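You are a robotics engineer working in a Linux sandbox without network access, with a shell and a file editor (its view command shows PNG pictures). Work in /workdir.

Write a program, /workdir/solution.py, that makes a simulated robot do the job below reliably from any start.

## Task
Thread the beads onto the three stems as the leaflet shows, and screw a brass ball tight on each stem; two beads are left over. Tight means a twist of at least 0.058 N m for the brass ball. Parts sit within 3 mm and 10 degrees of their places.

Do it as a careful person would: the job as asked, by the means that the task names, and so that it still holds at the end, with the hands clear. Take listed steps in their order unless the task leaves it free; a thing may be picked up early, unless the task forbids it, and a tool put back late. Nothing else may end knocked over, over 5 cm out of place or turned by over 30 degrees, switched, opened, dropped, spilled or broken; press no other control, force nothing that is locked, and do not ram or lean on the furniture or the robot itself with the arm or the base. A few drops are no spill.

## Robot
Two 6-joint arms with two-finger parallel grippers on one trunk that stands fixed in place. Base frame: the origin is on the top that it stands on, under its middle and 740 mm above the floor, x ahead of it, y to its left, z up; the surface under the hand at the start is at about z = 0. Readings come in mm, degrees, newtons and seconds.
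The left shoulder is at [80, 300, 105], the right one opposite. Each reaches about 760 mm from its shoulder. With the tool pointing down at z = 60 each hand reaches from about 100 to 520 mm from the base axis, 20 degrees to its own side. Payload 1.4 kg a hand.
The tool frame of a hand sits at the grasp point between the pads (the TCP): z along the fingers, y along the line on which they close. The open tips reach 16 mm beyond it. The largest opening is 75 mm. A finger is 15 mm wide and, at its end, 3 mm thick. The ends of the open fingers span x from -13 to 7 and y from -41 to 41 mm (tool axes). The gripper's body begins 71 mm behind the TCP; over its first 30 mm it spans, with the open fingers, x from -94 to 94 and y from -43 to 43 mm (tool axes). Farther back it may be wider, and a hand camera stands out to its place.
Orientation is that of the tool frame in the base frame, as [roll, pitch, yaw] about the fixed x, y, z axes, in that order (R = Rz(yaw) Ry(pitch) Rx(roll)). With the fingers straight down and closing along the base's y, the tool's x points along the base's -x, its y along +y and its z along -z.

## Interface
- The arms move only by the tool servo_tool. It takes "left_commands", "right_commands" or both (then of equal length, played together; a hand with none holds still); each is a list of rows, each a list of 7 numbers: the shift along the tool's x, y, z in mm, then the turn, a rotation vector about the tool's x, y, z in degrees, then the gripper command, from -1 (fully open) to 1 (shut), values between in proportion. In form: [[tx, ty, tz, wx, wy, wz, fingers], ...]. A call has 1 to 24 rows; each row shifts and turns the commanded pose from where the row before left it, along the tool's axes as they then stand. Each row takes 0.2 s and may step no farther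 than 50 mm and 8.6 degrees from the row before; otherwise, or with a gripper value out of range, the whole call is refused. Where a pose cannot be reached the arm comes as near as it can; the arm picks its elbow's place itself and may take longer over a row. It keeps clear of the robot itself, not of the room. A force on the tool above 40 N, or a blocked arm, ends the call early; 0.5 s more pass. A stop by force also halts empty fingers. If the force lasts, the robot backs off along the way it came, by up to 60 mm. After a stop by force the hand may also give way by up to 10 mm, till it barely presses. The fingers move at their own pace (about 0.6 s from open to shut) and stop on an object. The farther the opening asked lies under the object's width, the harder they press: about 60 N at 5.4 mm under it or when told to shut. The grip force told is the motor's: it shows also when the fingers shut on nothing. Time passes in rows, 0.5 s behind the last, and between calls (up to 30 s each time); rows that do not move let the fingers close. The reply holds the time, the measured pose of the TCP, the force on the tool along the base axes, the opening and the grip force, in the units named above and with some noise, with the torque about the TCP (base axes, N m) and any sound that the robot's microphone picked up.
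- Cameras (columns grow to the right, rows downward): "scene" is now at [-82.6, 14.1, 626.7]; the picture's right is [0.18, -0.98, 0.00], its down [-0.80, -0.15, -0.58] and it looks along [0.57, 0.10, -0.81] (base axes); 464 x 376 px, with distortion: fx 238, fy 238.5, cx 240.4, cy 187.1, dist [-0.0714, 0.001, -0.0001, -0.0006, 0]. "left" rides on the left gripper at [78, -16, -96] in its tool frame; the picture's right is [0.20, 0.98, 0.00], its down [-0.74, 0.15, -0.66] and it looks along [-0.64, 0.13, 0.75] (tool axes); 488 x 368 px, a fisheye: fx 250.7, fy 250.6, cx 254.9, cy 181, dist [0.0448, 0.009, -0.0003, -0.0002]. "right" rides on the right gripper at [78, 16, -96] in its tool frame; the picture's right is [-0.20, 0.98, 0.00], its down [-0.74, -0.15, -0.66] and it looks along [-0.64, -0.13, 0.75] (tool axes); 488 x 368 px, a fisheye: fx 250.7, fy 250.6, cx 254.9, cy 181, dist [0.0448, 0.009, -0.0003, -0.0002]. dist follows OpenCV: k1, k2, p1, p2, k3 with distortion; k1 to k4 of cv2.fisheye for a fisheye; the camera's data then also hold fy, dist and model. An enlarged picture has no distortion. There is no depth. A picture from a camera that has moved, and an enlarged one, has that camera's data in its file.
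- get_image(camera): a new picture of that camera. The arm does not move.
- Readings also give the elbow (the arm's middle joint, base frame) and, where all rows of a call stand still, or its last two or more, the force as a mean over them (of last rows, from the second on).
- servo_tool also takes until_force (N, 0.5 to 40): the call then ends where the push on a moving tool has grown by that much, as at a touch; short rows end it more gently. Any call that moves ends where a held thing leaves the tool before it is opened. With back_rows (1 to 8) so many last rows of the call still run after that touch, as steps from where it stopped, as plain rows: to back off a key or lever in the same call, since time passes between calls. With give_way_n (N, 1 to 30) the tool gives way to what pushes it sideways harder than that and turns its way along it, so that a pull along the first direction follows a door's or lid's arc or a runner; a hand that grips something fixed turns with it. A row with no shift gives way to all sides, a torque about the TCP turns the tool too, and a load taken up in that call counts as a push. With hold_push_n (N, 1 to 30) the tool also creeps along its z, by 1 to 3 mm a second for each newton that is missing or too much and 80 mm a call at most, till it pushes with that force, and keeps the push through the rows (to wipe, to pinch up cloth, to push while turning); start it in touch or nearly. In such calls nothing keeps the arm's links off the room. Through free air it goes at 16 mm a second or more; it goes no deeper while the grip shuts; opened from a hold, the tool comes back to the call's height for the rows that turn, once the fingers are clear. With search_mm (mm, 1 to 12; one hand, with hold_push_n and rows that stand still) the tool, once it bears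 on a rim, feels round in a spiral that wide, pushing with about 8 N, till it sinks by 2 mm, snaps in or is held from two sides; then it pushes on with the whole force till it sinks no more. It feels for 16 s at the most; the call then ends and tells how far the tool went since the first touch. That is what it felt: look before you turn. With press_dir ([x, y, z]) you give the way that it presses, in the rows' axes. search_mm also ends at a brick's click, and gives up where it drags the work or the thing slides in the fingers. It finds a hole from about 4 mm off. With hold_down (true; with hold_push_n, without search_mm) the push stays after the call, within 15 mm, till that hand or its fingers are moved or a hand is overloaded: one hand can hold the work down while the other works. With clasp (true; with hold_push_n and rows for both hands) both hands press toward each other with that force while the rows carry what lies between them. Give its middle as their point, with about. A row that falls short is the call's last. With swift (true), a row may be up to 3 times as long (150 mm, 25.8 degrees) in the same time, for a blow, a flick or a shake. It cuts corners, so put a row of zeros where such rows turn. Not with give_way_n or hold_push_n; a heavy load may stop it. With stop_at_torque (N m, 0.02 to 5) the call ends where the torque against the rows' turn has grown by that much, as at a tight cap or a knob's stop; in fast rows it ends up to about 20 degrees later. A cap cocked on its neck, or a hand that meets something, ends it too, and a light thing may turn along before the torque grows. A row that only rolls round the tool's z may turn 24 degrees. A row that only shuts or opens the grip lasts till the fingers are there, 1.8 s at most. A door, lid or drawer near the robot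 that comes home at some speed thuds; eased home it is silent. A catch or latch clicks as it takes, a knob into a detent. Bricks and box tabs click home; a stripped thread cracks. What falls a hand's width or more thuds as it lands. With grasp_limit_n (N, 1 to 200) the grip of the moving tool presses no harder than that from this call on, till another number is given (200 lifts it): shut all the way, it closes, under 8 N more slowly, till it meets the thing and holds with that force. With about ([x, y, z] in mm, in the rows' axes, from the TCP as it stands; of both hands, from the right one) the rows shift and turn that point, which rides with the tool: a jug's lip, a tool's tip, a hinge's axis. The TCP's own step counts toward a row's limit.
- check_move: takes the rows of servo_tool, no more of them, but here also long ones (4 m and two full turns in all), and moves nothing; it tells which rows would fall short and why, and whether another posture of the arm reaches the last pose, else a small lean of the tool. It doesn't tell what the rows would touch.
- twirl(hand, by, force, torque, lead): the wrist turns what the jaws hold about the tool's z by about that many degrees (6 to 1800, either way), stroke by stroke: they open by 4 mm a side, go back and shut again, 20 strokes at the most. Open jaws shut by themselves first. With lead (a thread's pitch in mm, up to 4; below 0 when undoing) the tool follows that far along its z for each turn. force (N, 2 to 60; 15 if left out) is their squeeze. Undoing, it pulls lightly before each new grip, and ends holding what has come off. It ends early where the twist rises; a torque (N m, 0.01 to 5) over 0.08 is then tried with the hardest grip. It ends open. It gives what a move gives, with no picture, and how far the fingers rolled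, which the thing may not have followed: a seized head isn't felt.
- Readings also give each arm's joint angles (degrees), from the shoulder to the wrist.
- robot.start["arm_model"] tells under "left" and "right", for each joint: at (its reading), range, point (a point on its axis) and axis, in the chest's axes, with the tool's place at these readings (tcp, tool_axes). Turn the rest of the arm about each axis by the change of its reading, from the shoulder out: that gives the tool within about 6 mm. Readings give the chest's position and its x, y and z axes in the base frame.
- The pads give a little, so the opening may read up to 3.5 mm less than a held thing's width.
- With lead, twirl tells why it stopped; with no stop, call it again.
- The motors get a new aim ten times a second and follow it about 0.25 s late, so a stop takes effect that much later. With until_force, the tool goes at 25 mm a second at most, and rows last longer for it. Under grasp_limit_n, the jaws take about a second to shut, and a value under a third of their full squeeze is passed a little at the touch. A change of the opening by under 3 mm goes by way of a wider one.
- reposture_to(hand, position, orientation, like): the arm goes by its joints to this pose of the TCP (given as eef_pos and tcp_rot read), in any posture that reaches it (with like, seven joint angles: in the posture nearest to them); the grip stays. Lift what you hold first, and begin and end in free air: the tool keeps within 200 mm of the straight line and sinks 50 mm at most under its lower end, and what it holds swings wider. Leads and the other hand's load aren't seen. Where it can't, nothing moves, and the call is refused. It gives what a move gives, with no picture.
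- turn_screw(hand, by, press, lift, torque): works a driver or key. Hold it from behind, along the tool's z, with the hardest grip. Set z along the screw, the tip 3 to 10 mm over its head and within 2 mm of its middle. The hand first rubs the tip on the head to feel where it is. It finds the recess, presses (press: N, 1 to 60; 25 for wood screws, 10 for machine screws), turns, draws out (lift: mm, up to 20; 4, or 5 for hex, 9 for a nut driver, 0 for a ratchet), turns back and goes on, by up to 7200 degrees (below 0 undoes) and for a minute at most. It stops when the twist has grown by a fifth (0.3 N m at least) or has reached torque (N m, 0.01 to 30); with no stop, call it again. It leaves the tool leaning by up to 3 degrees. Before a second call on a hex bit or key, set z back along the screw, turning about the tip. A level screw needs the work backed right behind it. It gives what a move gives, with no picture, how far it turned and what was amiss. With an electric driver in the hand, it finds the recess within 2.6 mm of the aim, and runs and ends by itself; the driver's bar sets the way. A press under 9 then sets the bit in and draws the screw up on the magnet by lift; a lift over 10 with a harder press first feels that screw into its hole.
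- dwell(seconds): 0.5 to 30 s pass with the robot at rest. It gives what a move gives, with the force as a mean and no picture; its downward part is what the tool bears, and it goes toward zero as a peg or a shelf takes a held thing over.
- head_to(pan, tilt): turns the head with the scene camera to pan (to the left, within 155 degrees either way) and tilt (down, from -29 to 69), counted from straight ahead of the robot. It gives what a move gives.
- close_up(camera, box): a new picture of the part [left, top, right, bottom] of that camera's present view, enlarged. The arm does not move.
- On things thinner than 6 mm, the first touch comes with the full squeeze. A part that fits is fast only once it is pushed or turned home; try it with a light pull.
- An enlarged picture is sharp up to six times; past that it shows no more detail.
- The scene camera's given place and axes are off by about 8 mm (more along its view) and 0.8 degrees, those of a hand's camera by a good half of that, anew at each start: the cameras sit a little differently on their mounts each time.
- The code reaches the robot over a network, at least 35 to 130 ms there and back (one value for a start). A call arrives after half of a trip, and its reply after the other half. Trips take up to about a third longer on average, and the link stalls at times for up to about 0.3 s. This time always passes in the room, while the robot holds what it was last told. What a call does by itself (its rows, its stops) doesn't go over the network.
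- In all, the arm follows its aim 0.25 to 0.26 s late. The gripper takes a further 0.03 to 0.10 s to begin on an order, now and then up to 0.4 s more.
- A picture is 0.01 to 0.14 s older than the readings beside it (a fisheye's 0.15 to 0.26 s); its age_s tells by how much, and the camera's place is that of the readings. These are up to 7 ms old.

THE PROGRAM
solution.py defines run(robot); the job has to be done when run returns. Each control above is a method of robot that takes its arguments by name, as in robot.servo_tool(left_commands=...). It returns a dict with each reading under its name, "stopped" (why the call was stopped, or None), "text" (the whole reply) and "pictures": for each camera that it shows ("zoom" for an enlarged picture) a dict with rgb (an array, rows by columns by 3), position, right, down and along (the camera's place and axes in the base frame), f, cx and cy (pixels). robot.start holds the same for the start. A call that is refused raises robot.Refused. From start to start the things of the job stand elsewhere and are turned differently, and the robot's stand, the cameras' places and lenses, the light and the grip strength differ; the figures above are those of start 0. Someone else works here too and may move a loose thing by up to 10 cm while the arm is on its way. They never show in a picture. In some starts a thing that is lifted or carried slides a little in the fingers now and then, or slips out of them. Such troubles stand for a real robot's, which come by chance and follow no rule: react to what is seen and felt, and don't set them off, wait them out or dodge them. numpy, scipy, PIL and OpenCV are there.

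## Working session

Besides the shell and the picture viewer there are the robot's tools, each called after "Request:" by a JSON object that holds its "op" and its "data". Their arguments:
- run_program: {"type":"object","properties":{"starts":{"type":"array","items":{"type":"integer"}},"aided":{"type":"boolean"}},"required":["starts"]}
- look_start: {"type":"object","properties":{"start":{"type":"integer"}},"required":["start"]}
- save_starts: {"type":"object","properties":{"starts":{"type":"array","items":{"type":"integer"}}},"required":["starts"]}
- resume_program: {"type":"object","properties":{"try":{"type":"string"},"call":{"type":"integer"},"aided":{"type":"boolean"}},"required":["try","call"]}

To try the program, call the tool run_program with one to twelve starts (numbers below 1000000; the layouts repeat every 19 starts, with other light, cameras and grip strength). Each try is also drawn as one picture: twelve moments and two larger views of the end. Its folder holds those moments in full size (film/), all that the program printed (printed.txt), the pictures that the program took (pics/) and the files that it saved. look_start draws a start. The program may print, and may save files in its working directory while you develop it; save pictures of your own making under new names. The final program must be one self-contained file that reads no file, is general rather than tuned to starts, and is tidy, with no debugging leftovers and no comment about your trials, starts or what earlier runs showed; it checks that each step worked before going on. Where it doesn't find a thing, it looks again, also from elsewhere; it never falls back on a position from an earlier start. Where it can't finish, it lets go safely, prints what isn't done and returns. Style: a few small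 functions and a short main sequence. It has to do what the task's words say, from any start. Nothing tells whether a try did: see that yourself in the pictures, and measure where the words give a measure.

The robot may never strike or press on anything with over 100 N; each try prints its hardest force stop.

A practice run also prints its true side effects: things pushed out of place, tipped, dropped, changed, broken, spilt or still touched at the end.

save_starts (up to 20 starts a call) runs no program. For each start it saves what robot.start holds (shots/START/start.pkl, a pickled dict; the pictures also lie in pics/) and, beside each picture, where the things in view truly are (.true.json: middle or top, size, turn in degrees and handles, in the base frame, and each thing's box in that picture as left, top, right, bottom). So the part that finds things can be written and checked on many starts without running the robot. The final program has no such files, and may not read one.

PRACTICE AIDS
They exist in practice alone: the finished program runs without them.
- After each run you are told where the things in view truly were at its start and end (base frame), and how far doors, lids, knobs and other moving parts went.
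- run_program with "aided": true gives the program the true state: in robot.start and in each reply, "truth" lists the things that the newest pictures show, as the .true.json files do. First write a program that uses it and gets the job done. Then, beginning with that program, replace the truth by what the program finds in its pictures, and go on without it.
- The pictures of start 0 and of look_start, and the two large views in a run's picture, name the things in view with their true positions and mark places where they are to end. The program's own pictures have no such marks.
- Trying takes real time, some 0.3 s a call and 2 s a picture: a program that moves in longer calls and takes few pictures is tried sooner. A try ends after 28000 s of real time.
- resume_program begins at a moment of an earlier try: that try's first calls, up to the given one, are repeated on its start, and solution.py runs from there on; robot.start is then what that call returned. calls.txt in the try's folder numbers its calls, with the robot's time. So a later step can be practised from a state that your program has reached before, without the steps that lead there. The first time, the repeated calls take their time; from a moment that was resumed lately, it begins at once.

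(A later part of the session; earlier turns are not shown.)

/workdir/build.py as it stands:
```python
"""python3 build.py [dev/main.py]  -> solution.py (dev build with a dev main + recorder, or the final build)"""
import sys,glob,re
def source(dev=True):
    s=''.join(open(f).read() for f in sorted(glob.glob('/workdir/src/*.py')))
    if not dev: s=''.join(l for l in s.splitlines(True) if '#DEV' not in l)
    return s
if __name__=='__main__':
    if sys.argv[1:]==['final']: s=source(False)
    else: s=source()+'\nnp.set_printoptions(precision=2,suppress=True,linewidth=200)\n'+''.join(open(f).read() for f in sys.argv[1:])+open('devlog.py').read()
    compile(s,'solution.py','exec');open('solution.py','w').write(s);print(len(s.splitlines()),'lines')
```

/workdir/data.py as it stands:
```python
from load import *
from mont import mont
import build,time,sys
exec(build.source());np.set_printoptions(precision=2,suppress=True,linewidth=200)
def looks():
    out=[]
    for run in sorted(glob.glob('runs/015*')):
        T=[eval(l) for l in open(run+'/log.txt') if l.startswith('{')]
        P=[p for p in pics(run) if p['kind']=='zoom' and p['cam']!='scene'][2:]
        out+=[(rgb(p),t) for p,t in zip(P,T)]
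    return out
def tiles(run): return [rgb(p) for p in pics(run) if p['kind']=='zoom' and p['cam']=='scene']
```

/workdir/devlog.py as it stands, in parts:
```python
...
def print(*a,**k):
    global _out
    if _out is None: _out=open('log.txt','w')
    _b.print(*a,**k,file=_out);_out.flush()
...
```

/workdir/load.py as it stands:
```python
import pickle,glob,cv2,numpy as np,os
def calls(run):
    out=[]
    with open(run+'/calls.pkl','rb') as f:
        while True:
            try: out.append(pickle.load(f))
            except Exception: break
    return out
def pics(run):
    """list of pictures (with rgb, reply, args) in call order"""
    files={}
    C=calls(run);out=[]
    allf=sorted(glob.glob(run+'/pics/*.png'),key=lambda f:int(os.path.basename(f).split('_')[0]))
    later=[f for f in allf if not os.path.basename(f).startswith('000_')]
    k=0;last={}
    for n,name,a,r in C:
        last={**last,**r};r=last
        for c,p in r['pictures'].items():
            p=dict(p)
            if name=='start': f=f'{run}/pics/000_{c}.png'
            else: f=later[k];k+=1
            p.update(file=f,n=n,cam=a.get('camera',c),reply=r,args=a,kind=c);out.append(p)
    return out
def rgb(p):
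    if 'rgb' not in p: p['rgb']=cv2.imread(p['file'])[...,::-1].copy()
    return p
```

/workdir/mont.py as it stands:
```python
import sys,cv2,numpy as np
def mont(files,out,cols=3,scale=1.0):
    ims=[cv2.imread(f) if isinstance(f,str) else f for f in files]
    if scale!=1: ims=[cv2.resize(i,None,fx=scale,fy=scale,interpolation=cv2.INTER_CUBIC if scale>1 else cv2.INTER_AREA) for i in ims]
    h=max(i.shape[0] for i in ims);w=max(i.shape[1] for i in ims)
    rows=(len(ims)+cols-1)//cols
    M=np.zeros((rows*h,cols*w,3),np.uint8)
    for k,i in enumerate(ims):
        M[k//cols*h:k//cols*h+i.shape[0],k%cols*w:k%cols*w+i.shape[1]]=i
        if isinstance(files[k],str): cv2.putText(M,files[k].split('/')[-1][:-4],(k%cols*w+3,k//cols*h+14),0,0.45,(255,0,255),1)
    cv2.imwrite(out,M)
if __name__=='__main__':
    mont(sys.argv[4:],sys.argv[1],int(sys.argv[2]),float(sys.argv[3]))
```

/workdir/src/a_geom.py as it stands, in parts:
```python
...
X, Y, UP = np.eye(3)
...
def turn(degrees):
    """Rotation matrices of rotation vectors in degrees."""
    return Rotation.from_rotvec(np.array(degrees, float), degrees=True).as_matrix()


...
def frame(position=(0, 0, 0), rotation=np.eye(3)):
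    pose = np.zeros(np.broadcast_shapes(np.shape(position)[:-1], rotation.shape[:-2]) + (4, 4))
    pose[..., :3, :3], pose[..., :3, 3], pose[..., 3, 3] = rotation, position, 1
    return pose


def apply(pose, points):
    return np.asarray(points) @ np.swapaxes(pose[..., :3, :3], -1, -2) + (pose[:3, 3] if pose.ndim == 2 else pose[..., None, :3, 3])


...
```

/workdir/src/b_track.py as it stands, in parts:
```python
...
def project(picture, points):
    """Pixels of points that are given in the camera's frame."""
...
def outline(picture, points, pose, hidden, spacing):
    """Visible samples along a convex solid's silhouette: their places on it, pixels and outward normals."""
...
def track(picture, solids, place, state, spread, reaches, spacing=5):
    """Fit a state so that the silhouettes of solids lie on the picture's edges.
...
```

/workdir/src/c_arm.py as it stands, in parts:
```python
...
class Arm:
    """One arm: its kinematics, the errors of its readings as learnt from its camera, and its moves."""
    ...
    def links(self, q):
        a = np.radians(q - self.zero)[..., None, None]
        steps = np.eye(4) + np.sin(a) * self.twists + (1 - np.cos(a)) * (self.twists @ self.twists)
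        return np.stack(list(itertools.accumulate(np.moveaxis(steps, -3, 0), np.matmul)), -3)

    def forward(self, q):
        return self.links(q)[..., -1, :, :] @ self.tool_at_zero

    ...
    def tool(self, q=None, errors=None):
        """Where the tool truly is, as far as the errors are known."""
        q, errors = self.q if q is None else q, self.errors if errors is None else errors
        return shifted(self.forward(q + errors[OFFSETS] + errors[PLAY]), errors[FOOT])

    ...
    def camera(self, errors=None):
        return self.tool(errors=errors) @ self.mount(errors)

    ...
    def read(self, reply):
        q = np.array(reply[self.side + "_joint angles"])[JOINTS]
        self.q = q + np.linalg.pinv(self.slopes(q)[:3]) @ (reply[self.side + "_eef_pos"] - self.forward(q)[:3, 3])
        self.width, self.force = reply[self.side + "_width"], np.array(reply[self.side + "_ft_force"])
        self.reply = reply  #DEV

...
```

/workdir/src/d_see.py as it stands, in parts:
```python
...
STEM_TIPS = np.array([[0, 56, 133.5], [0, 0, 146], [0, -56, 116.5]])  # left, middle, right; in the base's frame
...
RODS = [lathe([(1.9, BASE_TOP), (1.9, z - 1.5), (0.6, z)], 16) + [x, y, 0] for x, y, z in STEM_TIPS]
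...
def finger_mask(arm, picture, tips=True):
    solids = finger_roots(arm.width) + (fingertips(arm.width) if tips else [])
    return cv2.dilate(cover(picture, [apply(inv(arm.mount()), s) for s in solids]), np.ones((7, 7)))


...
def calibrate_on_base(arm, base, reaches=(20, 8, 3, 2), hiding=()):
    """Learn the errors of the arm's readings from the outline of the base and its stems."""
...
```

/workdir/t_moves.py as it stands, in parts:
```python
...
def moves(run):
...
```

```bash
cd /workdir; cat > t_fric.py <<'E'
exec(open('t_moves.py').read().split("if __name__")[0])
def data(run):
    D={'left':[],'right':[]}
    for m in moves(run):
        A=m['aims'];a=m['arm']
        if m['stopped'] or len(A)<5 or norm(A[-1]-A[-4])>1e-3: continue
        k=len(A)-1
        while k>0 and norm(A[k]-A[k-1])<1e-3: k-=1
        q=m['q'];L=a.links(q);J=np.array([apply(l,p) for l,p in zip(L,a.points)]);ax=np.array([l[:3,:3]@x for l,x in zip(L,a.axes)]);T=a.forward(q)
        pts=[J[2],J[3],T[:3,3]-100*T[:3,2]]
        g=np.array([[np.cross(p-J[j],-UP)@ax[j]/300 for p in pts] for j in range(6)])
        rad=norm((T[:3,3]-a.points[0])[:2])
        D[m['side']].append((A[-1]-q,q-m['q0'],g,rad,m['n']))
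    return D
if __name__=='__main__':
  for run in sorted(glob.glob('runs/019*')):
    for side,D in data(run).items():
        lag=np.array([d[0] for d in D]);mv=np.array([d[1] for d in D]);G=np.array([d[2] for d in D]);s=f'{run[-7:]} {side[0]} n{len(D)} '
        for j in range(6):
            ok=(np.abs(mv[:,j])>0.12)&(np.sign(mv[:,j])==np.sign(lag[:,j]))&(np.abs(lag[:,j])<4)
            g={1:G[:,1]@[0.3,0.3,0.5],2:G[:,2]@[0,0.4,0.6],3:G[:,3,2]*3}.get(j,G[:,j,2]*3)[ok];sg=np.sign(mv[ok,j]);y=lag[ok,j]
            M=np.c_[sg,sg*np.abs(g),g] if j in(1,2,3) else sg[:,None]
            c=np.linalg.lstsq(M,y,rcond=None)[0]
            s+=f"| q{j+1} {c} sd{np.std(y-M@c):.2f}/{np.std(y*sg):.2f} "
        print(s)
E
python3 t_fric.py; grep -h "fit.* base" runs/019_start0/log.txt | cut -c1-90 | sed -n 10,30p
```

```text
_start0 l n71 | q1 [0.41] sd0.14/0.15 | q2 [ 0.36  0.87 -0.18] sd0.28/0.45 | q3 [ 2.48 -1.55 -0.4 ] sd0.50/0.59 | q4 [0.75 0.56 0.48] sd0.51/0.53 | q5 [0.71] sd0.19/0.19 | q6 [0.76] sd0.15/0.15 
_start0 r n70 | q1 [0.31] sd0.13/0.14 | q2 [ 0.21  0.93 -0.19] sd0.22/0.36 | q3 [0.15 0.98 0.09] sd0.22/0.23 | q4 [ 0.95  0.5  -0.25] sd0.18/0.22 | q5 [0.72] sd0.23/0.24 | q6 [0.76] sd0.17/0.19 
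_start1 l n66 | q1 [0.45] sd0.19/0.21 | q2 [ 0.29  0.85 -0.32] sd0.23/0.39 | q3 [ 1.13 -0.17 -0.13] sd0.28/0.30 | q4 [ 0.65  0.55 -0.3 ] sd0.21/0.23 | q5 [0.63] sd0.18/0.19 | q6 [0.58] sd0.19/0.20 
_start1 r n6 | q1 [0.5] sd0.14/0.14 | q2 [-0.29  1.79 -0.19] sd0.15/0.31 | q3 [ 7.98 -7.96 -0.21] sd0.18/0.50 | q4 [ 1.42 -1.24 -0.31] sd0.18/0.23 | q5 [0.5] sd0.26/0.27 | q6 [0.65] sd0.18/0.24 
start11 l n46 | q1 [0.3] sd0.15/0.15 | q2 [ 0.18  1.04 -0.2 ] sd0.27/0.40 | q3 [-0.26  1.65 -0.43] sd0.34/0.44 | q4 [0.48 1.49 0.19] sd0.24/0.31 | q5 [0.73] sd0.22/0.23 | q6 [0.66] sd0.19/0.19 
start11 r n71 | q1 [0.3] sd0.17/0.17 | q2 [0.09 1.06 0.07] sd0.28/0.35 | q3 [-1.45  2.78 -0.2 ] sd0.35/0.39 | q4 [ 0.85  0.05 -0.85] sd0.25/0.29 | q5 [0.64] sd0.22/0.23 | q6 [0.6] sd0.22/0.23 
_start3 l n71 | q1 [0.38] sd0.13/0.13 | q2 [ 0.23  1.05 -0.27] sd0.17/0.37 | q3 [ 2.13 -1.34 -0.1 ] sd0.23/0.25 | q4 [ 0.78  0.23 -0.02] sd0.21/0.22 | q5 [0.74] sd0.22/0.22 | q6 [0.81] sd0.18/0.18 
_start3 r n62 | q1 [0.36] sd0.16/0.16 | q2 [ 0.1   1.06 -0.17] sd0.22/0.40 | q3 [ 1.26 -0.4  -0.32] sd0.25/0.34 | q4 [0.74 0.44 0.42] sd0.16/0.17 | q5 [0.65] sd0.20/0.21 | q6 [0.6] sd0.18/0.18 
   fit 15 base [0.98 0.92 0.89 0.81] [0.84 1.15 0.47]
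   fit 16 base [0.97 0.9  0.88 0.8 ] [-0.06 -0.67 -0.22]
   fit 17 base [0.58 0.89 0.87 0.87] [ 1.32  0.7  -0.28]
   fit 18 base [0.56 0.87 0.92 0.9 ] [ 0.79  0.41 -0.58]
   fit 19 base [0.95 0.   0.92 0.66] [-2.39  0.53  1.29]
   fit 20 base [0.95 0.05 0.91 0.12] [ 0.63  0.6  -0.22]
   fit 21 base [0.99 0.87 0.94 0.81] [-0.09 -2.03 -0.55]
   fit 22 base [0.98 0.89 0.93 0.83] [ 0.06  0.4  -0.24]
   fit 23 base [0.96 0.97 0.91 0.92] [ 3.18  1.52 -0.1 ]
   fit 24 base [0.98 0.97 0.96 0.8 ] [ 0.16 -0.2  -0.72]
   fit 25 base [0.81 0.96 0.95 0.87] [-1.47 -1.21 -1.18]
   fit 26 base [0.84 0.97 0.97 0.88] [-0.44 -0.21  0.06]
   fit 27 base [0.73 0.85 0.86 0.86] [-1.1  -0.37  2.39]
   fit 28 base [0.71 0.92 0.97 0.98] [ 0.19 -0.09 -0.17]
   fit 29 base [0.58 0.91 0.88 0.85] [ 1.74  1.13 -0.41]
   fit 30 base [0.55 0.87 0.87 0.92] [ 1.47  1.15 -0.93]
   fit 31 base [0.81 0.96 0.92 0.82] [ 2.68  1.66 -1.41]
   fit 32 base [0.8  0.93 0.95 0.93] [ 0.87  0.5  -1.13]
   fit 33 base [0.79 0.97 0.94 0.  ] [ 0.14 -0.23 -0.87]
   fit 34 base [0.77 0.97 0.92 0.  ] [-0.57  0.94 -0.32]
   fit 35 base [0.99 0.87 0.89 0.8 ] [ 1.14 -1.61  0.58]
```

```bash
cd /workdir; cat > t_fric2.py <<'E'
exec(open('t_fric.py').read().split("if __name__=='__main__':\n  for run")[0])
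D=[d for run in sorted(glob.glob('runs/019*')) for s,DD in data(run).items() for d in DD]
lag=np.array([d[0] for d in D]);mv=np.array([d[1] for d in D]);G=np.array([d[2] for d in D]);r=G[:,1,2]
good=np.abs(lag).max(1)<2.6
for j in range(6):
    ok=good&(np.abs(mv[:,j])>0.12)&(np.sign(mv[:,j])==np.sign(lag[:,j]));sg=np.sign(mv[ok,j]);y=lag[ok,j]
    M=np.c_[sg,sg*r[ok],r[ok]];c=np.linalg.lstsq(M,y,rcond=None)[0];res=(y-M@c)*sg;big=np.abs(mv[ok,j])
    print(j+1,c,res.std().round(2),[(f'{res[(big>a)&(big<=b)].mean():.2f}±{res[(big>a)&(big<=b)].std():.2f}') for a,b in((0,.3),(.3,.7),(.7,3),(3,15),(15,200))])
print(r.min(),r.max())
E
python3 t_fric2.py 2>&1 | grep -v Warn; R=runs/019_start0/fits; python3 mont.py v/a.png 3 1.1 $R/017* $R/019* $R/022* $R/027* $R/029* $R/033*
```

```text
1 [ 0.41 -0.06  0.  ] 0.17 ['0.04±0.16', '-0.04±0.11', '-0.03±0.18', '0.03±0.17', '-0.01±0.23']
2 [-0.05  1.07 -0.14] 0.26 ['-0.06±0.26', '0.07±0.22', '0.02±0.25', '-0.01±0.29', '-0.02±0.25']
3 [ 0.96  0.01 -0.18] 0.32 ['0.07±0.15', '-0.08±0.22', '-0.17±0.37', '0.01±0.32', '0.11±0.36']
4 [ 0.9  -0.08  0.  ] 0.26 ['0.18±0.10', '-0.07±0.14', '-0.16±0.29', '0.03±0.28', '0.05±0.27']
5 [ 0.6   0.1  -0.01] 0.22 ['-0.00±0.26', '-0.01±0.14', '-0.11±0.23', '0.05±0.21', '0.13±0.23']
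6 [ 0.63  0.06 -0.03] 0.21 ['0.08±0.14', '-0.05±0.14', '-0.12±0.26', '-0.04±0.26', '0.07±0.22']
0.3103555030120472 1.3902528612685363
```

View /workdir/v/a.png

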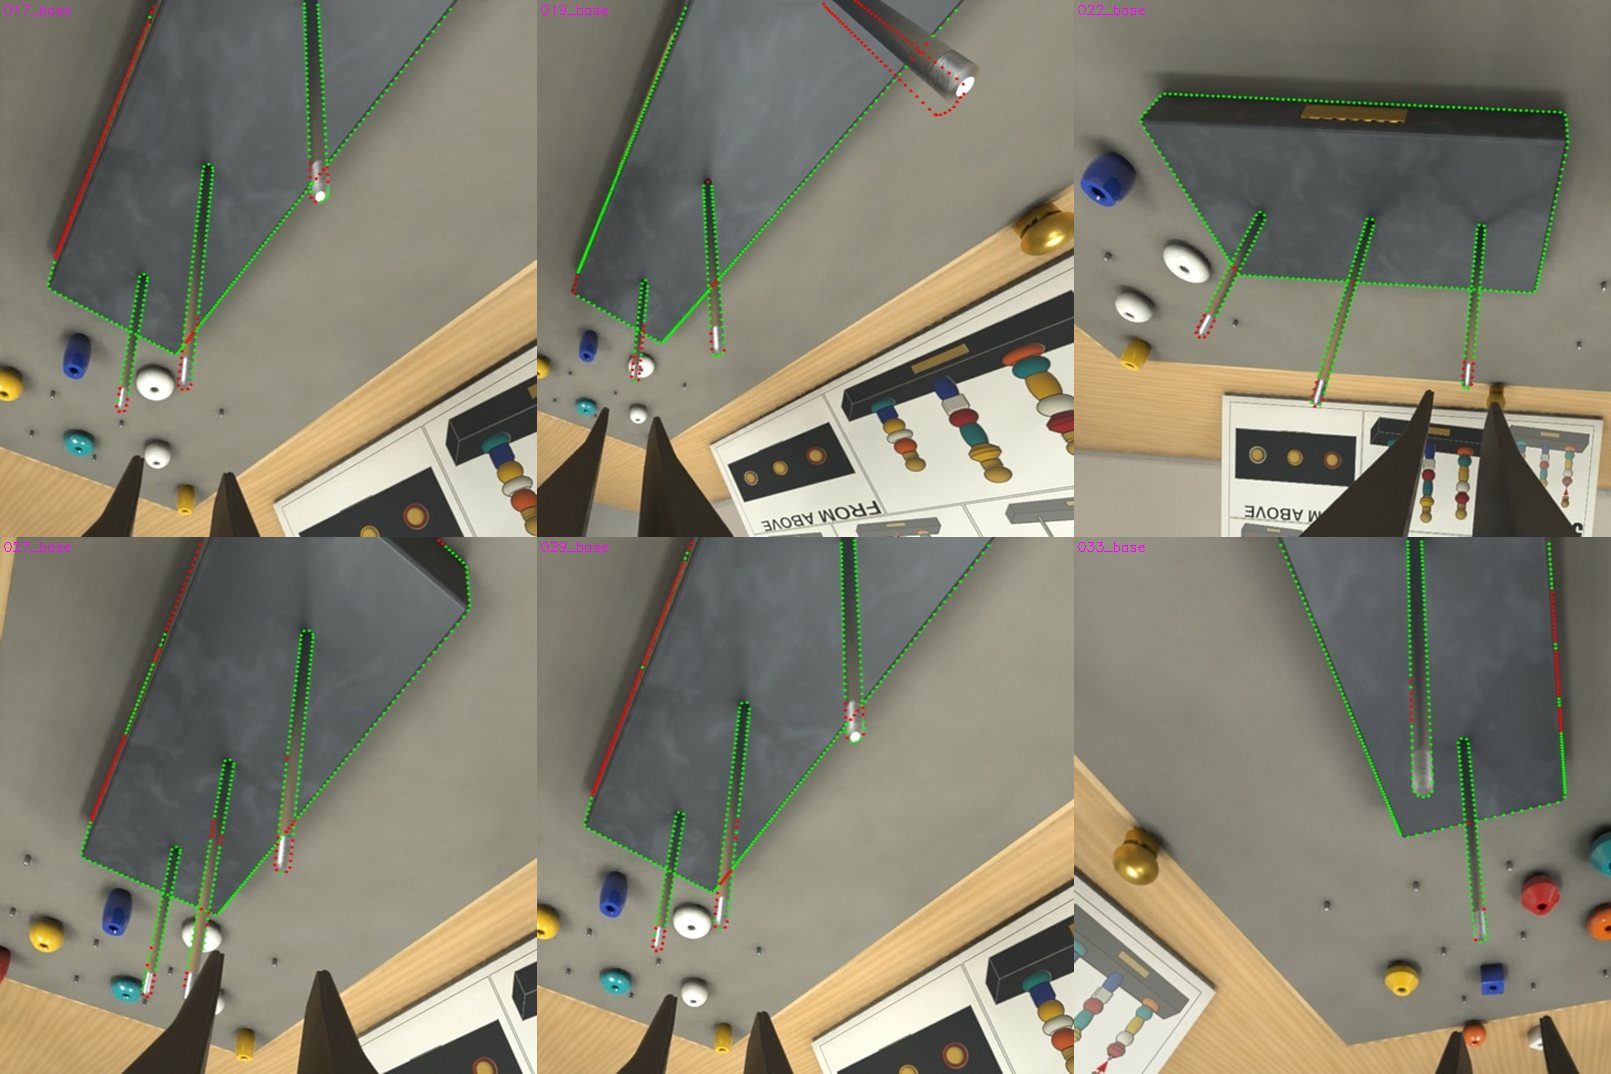

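```bash
cd /workdir; cat > t_tip.py <<'E'
exec(open('data.py').read())
show=lambda *a:0
def replay(run,verbose=False):
    C=calls(run);S=pickle.load(open(run+'/states/cal.pkl','rb'));P=[p for p in pics(run) if p['n']>S['n'] and p['kind']=='zoom']
    class R: start=C[0][3]
    arms={s:Arm(R,s) for s in('left','right')};base=S['table']['base'];out=[];ims=[]
    for a,d in zip(arms.values(),S['arms']): a.errors,a.spread=d['errors'],d['spread']
    tips={int(l.split()[1]):int(l.split()[3]) for l in open(run+'/log.txt') if l.startswith('TIP')}
    global hand_picture
    hist=[]
    for p in P:
        a=arms[p['cam']];a.read(p['reply']);rgb(p)
        if p['n'] not in tips:
            hand_picture=lambda *x:p;T0=a.tool();ok=calibrate_on_base(a,base);hist.append((ok,(a.tool()-T0)[:3,3]));continue
        stem=tips[p['n']];cam=a.camera();tip=apply(base,STEM_TIPS[stem]);hid=finger_mask(a,p)
        def place(x,m):
            poses=[frame([x[0],x[1],0])@inv(cam)@base];return (poses,[hid]) if m else poses
        x,_,f=track(p,[(RODS[stem],differs)],place,np.zeros(2),np.eye(2)*1.5**2,(15,6,3,2))
        T=a.tool();head=np.degrees(np.arctan2(-T[0,1],T[1,1]));h=turn(-head*UP)
        out.append((head,hist[-2][0],hist[-1][0],*(h@hist[-2][1]),*(h@hist[-1][1]),x[0],x[1]))
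        im=p['rgb'][...,::-1].copy()
        for u in outline(p,RODS[stem],inv(cam)@base,hid*0,6)[1]: cv2.circle(im,tuple(np.round(u*16).astype(int)),12,(0,255,0),-1,cv2.LINE_AA,4)
        c=np.int32(project(p,apply(inv(cam),tip)));im=np.pad(im,((200,200),(200,200),(0,0)))[c[1]+200-110:c[1]+200+40,c[0]+200-40:c[0]+200+40];ims.append(im)
    return np.array(out),ims
if __name__=='__main__':
    from multiprocessing import Pool
    cv2.setNumThreads(1);Rs=Pool(2).map(replay,sorted(glob.glob('runs/019*')))
    O=np.vstack([r[0] for r in Rs]);np.save('tip.npy',O);mont([i for r in Rs for i in r[1]],'v/a.png',16,1.25)
    for lo,hi in((0,30),(30,55),(55,75),(75,130)):
        k=(np.abs(O[:,0])>lo-0.1)&(np.abs(O[:,0])<=hi);print(lo,hi,k.sum(),'ok',O[k,1:3].mean(0),'first',O[k,3:6].std(0),'second',O[k,6:9].mean(0),O[k,6:9].std(0),'tip',np.median(O[k,9:],0),O[k,9:].std(0))
E
export OMP_NUM_THREADS=1 OPENBLAS_NUM_THREADS=1; python3 t_tip.py 2>&1 | tail
```

```text
0 30 15 ok [1. 1.] first [0.65 0.97 0.92] second [ 0.16 -0.06 -0.01] [0.32 0.57 0.2 ] tip [ 0.07 -1.59] [0.18 1.5 ]
30 55 11 ok [1. 1.] first [0.61 1.48 0.33] second [ 0.18 -0.04 -0.29] [0.23 0.52 0.37] tip [ 0.13 -1.99] [0.25 1.63]
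55 75 26 ok [0.81 0.81] first [0.69 1.5  1.14] second [ 0.03 -0.04 -0.19] [0.15 0.55 0.37] tip [ 0.27 -3.6 ] [0.52 1.93]
75 130 3 ok [1. 1.] first [0.75 0.67 0.82] second [ 0.64  0.73 -0.36] [0.35 0.41 0.44] tip [-0.07 -1.19] [0.18 1.75]
```

View /workdir/v/a.png

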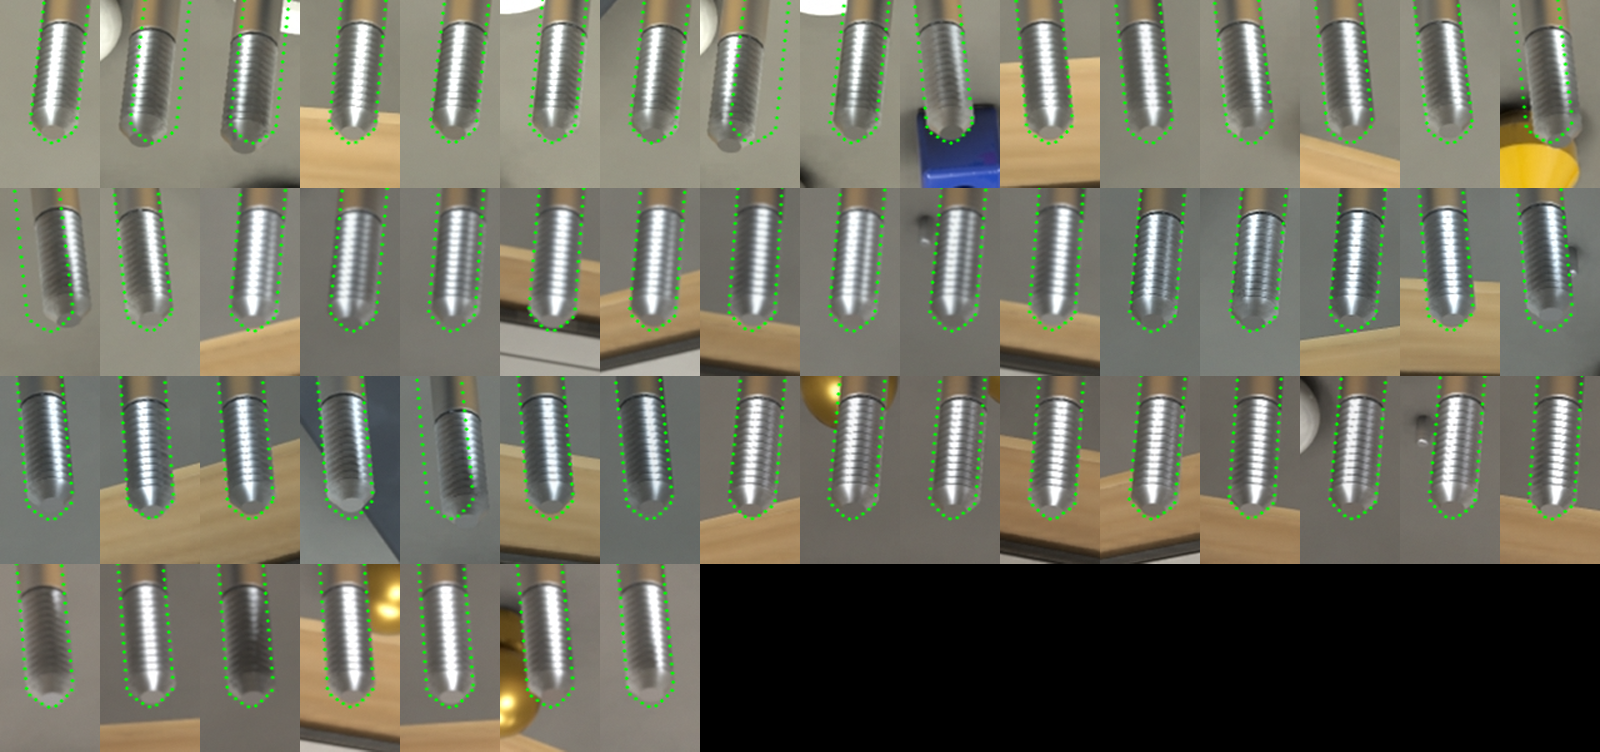

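```bash
cd /workdir; for s in 1 3 11; do echo == $s; grep -v "nudge\|STATE\|mount\|^survey\|lowered" runs/018_start$s/log.txt | sed -n '12,200p' | cut -c1-150 | grep -v "hover\|base \[" | head -48; done
```

```text
== 1
STEP 0 ('orange', 'disc') 0 t 39.7 63.2
  plan [257.39 232.23  17.5 ] 0 left 4.1 [50. 20.] [ 3.  -0.  12.9] 39.0 False
   fit 15 look 1 [-0.29  0.25 -0.85] [(('orange', 'disc'), 126), (('orange', 'round'), 41), (('brass', 'ball'), 22)]
  plan [257.09 232.48  17.5 ] 0 left 4.1 [50. 20.] [ 3.   0.  12.9] 39.0 False
   shut disc 23.9 14.2
   fit 16 in hand 86 [ 3.2   0.25 13.17] moved [ 1.44  4.32 -0.53] 1.7
   fit 19 in hand 95 [ 2.22  0.57 14.29] moved [-0.98  0.32  1.12] 1.0
   tilt 1.4 gap 3.9045555357681963
   fit 20 in hand 96 [ 1.93  0.58 14.71] moved [-0.29  0.01  0.42] 0.9
   threaded [  0.61  -0.79 -11.05] 3.8
   fit 21 on stem 102 [-2.18  0.34 -1.25]
STEP 1 ('teal', 'round') 0 t 93.9 63.2
  plan [206.97  -4.11   8.8 ] 0 left 1.6 [-0. 25.] [ 1.5  0.  10.3] 35.0 False
   fit 22 look 1 [ 0.32 -3.44  1.61] [(('teal', 'round'), 92), (('teal', 'double-cone'), 68), (('teal', 'barrel'), 59), (('teal', 'disc'), 42)]
  plan [207.3   -7.55   8.8 ] 0 left 1.6 [-0. 25.] [ 1.5  0.  10.3] 35.0 False
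   shut round 19.7 12.8
   fit 23 in hand 77 [ 3.64  0.29 10.14] moved [ 3.19  0.87 -0.91] 0.3
   fit 26 in hand 73 [ 0.91  1.25 13.27] moved [-2.72  0.96  3.13] 0.7
   tilt 2.0 gap 1.7346541463217875
   fit 27 in hand 70 [ 2.8   0.47 10.06] moved [ 1.89 -0.78 -3.21] 3.7
   threaded [-2.87  0.4  -2.68] 5.7
   fit 30 in hand 75 [ 0.52  1.04 11.94] moved [-2.28  0.57  1.88] 3.1
   tilt 2.7 gap 2.5099773481663874
   fit 31 in hand 71 [ 0.74  0.85 10.83] moved [ 0.22 -0.19 -1.11] 2.9
   threaded [  1.41  -0.06 -12.14] 6.3
   fit 32 on stem 91 [-2.22  0.99 -2.35]
STEP 2 ('yellow', 'barrel') 0 t 151.8 63.2
  plan [ 366.13 -197.27   24.5 ] 0 left 2.1 [-70.  30.] [ 1.5  0.  10.3] 30.0 False
   fit 33 look 1 [ 0.2  -4.41  2.11] [(('yellow', 'barrel'), 92), (('yellow', 'round'), 43), (('yellow', 'double-cone'), 36), (('brass', 'ball'), 21)]
  plan [ 366.34 -201.69   24.5 ] 0 right 1.9 [-0. 30.] [-1.5  0.   9. ] 30.0 False
   fit 34 look 1 [ 1.11  1.59 -4.63] [(('yellow', 'barrel'), 102), (('yellow', 'round'), 59), (('yellow', 'double-cone'), 43), (('brass', 'ball'), 24)
  plan [ 367.45 -200.09   24.5 ] 0 right 1.7 [10. 30.] [-1.5 -0.   9. ] 30.0 False
   shut barrel 14.7 14.5
   fit 35 in hand 53 [0.63 0.1  5.85] moved [ 2.87  0.63 -3.64] 0.9
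   fit 38 in hand 47 [0.97 0.46 5.23] moved [ 0.35  0.35 -0.62] 0.2
   tilt 1.7 gap -0.11135268637255535
   fit 40 in hand 49 [1.   0.48 5.19] moved [ 0.03  0.02 -0.04] 0.1
   tilt 1.7 gap -2.8593962426884048
   fit 42 in hand 51 [1.01 0.51 5.2 ] moved [0.01 0.04 0.  ] 0.1
   tilt 1.6 gap -1.888062687014184
   fit 43 in hand 49 [0.95 0.51 5.26] moved [-0.06 -0.    0.06] 0.2
   threaded [-0.42  0.78 -0.43] 1.1
   fit 46 in hand 50 [0.97 0.48 5.12] moved [ 0.02 -0.02 -0.14] 0.1
   tilt 1.8 gap 2.900941322284524
   fit 48 in hand 48 [1.   0.55 4.98] moved [ 0.03  0.06 -0.14] 0.1
   tilt 0.6 gap 3.7370773574945417
   fit 49 in hand 46 [0.98 0.53 5.  ] moved [-0.02 -0.01  0.02] 0.1
   threaded [-0.14  0.55  0.23] 1.3
== 3
STEP 0 ('orange', 'disc') 0 t 39.4 62.5
   check_move left hand would fall short: row 17, 18, 19, 20 (row 17: the arm would meet the robot's body; short by 13.0 mm and 0.0 degrees; no clear 
   check_move left hand would fall short: row 18, 19, 20 (row 18: the arm would meet the robot's body; short by 12.0 mm and 0.0 degrees; no clear post
   check_move left hand would fall short: row 16, 17, 18, 19, 20 (row 16: the arm would meet the robot's body; short by 10.0 mm and 0.0 degrees; no cl
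   check_move right hand would fall short: row 10, 11, 12, 13, 14, 18, 19, 20 (row 10: the arm would meet the other arm; short by 20.0 mm and 4.0 degr
   check_move left hand would fall short: row 10, 11, 12, 13, 14, 15, 16, 17, 18, 19, 20 (row 10: the arm would meet the robot's body; short by 18.0 m
   check_move right hand would fall short: row 10, 11, 12, 13 (row 10: the arm would meet the other arm; short by 19.0 mm and 3.0 degrees; another pos
   check_move left hand would fall short: row 19, 20 (row 19: the arm would meet the robot's body; short by 12.0 mm and 0.0 degrees; no clear posture 
  plan [205.6  164.88  11.16] 54 left 4.6 [-169.  -35.] [-3.   0.  11.6] 39.0 False
   fit 15 look 1 [ 3.16 -3.21  2.78] [(('orange', 'disc'), 59), (('orange', 'round'), 34), (('brass', 'ball'), 21)]
   check_move left hand would fall short: row 8, 9, 10, 11, 12, 13, 14, 15, 16, 17, 18, 19, 20 (row 8: the arm would meet the robot's body; short by 2
  plan [208.75 161.67  10.69] 48 right 12.1 [-2. 15.] [-3.   0.  12.9] 39.0 True
   fit 16 look 1 [-5.3   4.43  2.36] [(('orange', 'disc'), 127), (('orange', 'round'), 53), (('brass', 'ball'), 41)]
   check_move left hand would fall short: row 18, 19, 20 (row 18: the arm would meet the robot's body; short by 12.0 mm and 0.0 degrees; no clear post
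   check_move left hand would fall short: row 17, 18, 19, 20 (row 17: the arm would meet the robot's body; short by 13.0 mm and 0.0 degrees; no clear 
   check_move left hand would fall short: row 19, 20 (row 19: the arm would meet the robot's body; short by 11.0 mm and 0.0 degrees; no clear posture 
   check_move left hand would fall short: row 10, 11, 12, 13, 14, 15, 16, 17, 18, 19, 20 (row 10: the arm would meet the robot's body; short by 8.0 mm
   check_move right hand would fall short: row 10, 11, 12, 13 (row 10: the arm would meet the other arm; short by 17.0 mm and 3.0 degrees; another pos
   check_move right hand would fall short: row 10, 11, 12, 13, 14, 18, 19, 20 (row 10: the arm would meet the other arm; short by 34.0 mm and 6.0 degr
   check_move right hand would fall short: row 10 (row 10: the arm would meet the other arm; short by 4.0 mm and 1.0 degrees; another posture of the a
  plan [203.45 166.1   10.94] 51 left 5.1 [-171.  -15.] [ 3.   0.  11.6] 39.0 False
   fit 17 look 1 [ 5.09 -3.    2.07] [(('orange', 'disc'), 89), (('brass', 'ball'), 24), (('orange', 'round'), 22)]
   check_move left hand would fall short: row 17, 18, 19, 20 (row 17: the arm would meet the robot's body; short by 5.0 mm and 0.0 degrees; no clear p
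   check_move left hand would fall short: row 16, 17, 18, 19, 20 (row 16: the arm would meet the robot's body; short by 8.0 mm and 0.0 degrees; no cle
   check_move left hand would fall short: row 10, 16, 17, 18, 19, 20 (row 10: the arm would meet the robot's body; short by 2.0 mm and 6.0 degrees; no
  plan [208.54 163.1   10.92] 51 left 5.4 [-172.  -35.] [-1.5  0.  12.9] 39.0 False
   shut disc 24.0 14.0
   fit 18 in hand 91 [-6.15  0.95 18.43] moved [-3.5  -3.73  1.82] 2.6
   fit 21 in hand 84 [-3.36  0.62 15.03] moved [ 2.78 -0.33 -3.4 ] 1.2
   tilt 2.5 gap 5.987207588266017
   fit 23 in hand 99 [-4.07  0.83 15.8 ] moved [-0.71  0.21  0.76] 0.2
   tilt 0.8 gap 4.22346954589915
   fit 24 in hand 93 [-3.65  0.69 15.35] moved [ 0.42 -0.14 -0.45] 0.3
   threaded [  0.45  -0.26 -11.7 ] 3.9
   fit 25 on stem 94 [-1.52  0.96 -1.5 ]
STEP 1 ('teal', 'round') 0 t 152.0 111.2
  plan [228.21  16.93  20.8 ] 0 left 1.6 [-20.  25.] [ 1.5  0.  10.3] 35.0 False
   fit 26 look 1 [ 3.71 -3.63  0.77] [(('teal', 'round'), 91), (('teal', 'double-cone'), 67), (('teal', 'barrel'), 64), (('teal', 'disc'), 40)]
  plan [231.92  13.3   20.8 ] 0 left 1.5 [-20.  25.] [ 1.5 -0.  10.3] 35.0 False
   shut round 19.7 14.7
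   fit 27 in hand 83 [4.86 0.56 8.58] moved [ 3.9   1.35 -3.09] 0.3
   fit 30 in hand 76 [ 2.52  1.22 11.2 ] moved [-2.34  0.66  2.62] 0.9
   tilt 1.3 gap 3.1676803549392787
   fit 31 in hand 81 [4.75 0.6  8.62] moved [ 2.24 -0.62 -2.58] 0.6
   threaded [-3.73  0.67 -2.24] 3.8
   fit 34 in hand 80 [ 2.68  1.2  10.98] moved [-2.07  0.6   2.36] 0.8
   tilt 1.4 gap 1.6062988478535942
   fit 35 in hand 79 [ 2.99  1.11 10.6 ] moved [ 0.3  -0.09 -0.39] 0.1
== 11
STEP 0 ('orange', 'disc') 0 t 38.2 60.7
  plan [223.03 100.61  10.68] 48 right 3.5 [179. -25.] [ 3.   0.  11.6] 39.0 False
   fit 15 look 1 [-0.07  5.66  0.64] [(('orange', 'disc'), 48), (('orange', 'round'), 29), (('brass', 'ball'), 20)]
  plan [222.95 106.28  10.68] 48 right 4.7 [-176.  -25.] [ 4.5  0.  11.6] 39.0 False
   shut disc 23.7 12.3
   fit 16 in hand 81 [ 5.79 -0.14 11.12] moved [ 0.21  4.67 -4.57] 4.4
SETBACK the base is not where it was
STEP 0 ('orange', 'disc') 0 t 38.2 99.8
SETBACK no orange disc is to be seen
STEP 0 ('orange', 'disc') 0 t 38.2 99.8
SETBACK no orange disc is to be seen
```

```bash
cd /workdir; python3 - <<'E'
from load import *
C=calls('runs/018_start1')
for n,name,k,r in C[50:125:4]:
    t=[x for x in r.get('truth',[]) if 'orange disc' in x['name']]
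    print(n,name,len(r.get('truth',[])),t and (t[0]['centre'],t[0]['tilt']), [x for x in r if x not in('truth',)][:3])
E
R=runs/018_start1/fits;Q=runs/018_start3/fits; python3 mont.py v/a.png 3 1.1 $R/023* $R/026* $R/038* $R/034* $Q/030* $Q/021*
```

```text
50 servo_tool 16 ([255.0, 245.0, 18.0], 0) ['stopped', 'text', 'time']
54 servo_tool 16 ([255.0, 245.0, 18.0], 0) ['stopped', 'text', 'time']
58 servo_tool 16 ([255.0, 245.0, 18.0], 0) ['stopped', 'text', 'time']
62 servo_tool 16 ([255.0, 245.0, 18.0], 0) ['stopped', 'text', 'time']
66 close_up 16 ([252.0, 243.0, 66.0], 0) ['stopped', 'text', '5.28 times; it has an f, cx and cy of its own']
70 close_up 16 ([313.0, 111.0, 172.0], 1) ['stopped', 'text', '1.61 times; it has an f, cx and cy of its own']
74 servo_tool 16 ([314.0, 111.0, 145.0], 1) ['stopped', 'text', 'time']
78 servo_tool 16 ([315.0, 111.0, 42.0], 0) ['stopped', 'text', 'time']
82 servo_tool 16 ([315.0, 111.0, 42.0], 0) ['stopped', 'text', 'time']
86 close_up 16 ([315.0, 111.0, 42.0], 0) ['stopped', 'text', '4.08 times; it has an f, cx and cy of its own']
90 servo_tool 16 ([315.0, 111.0, 42.0], 0) ['stopped', 'text', 'time']
94 servo_tool 16 ([315.0, 111.0, 42.0], 0) ['stopped', 'text', 'time']
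98 servo_tool 16 ([315.0, 111.0, 42.0], 0) ['stopped', 'text', 'time']
102 servo_tool 16 ([315.0, 111.0, 42.0], 0) ['stopped', 'text', 'time']
106 servo_tool 16 ([315.0, 111.0, 42.0], 0) ['stopped', 'text', 'time']
110 servo_tool 16 ([315.0, 111.0, 42.0], 0) ['stopped', 'text', 'time']
114 servo_tool 16 ([315.0, 111.0, 42.0], 0) ['stopped', 'text', 'time']
118 servo_tool 16 ([315.0, 111.0, 42.0], 0) ['stopped', 'text', 'time']
122 close_up 16 ([315.0, 111.0, 42.0], 0) ['stopped', 'text', '5.29 times; it has an f, cx and cy of its own']
```

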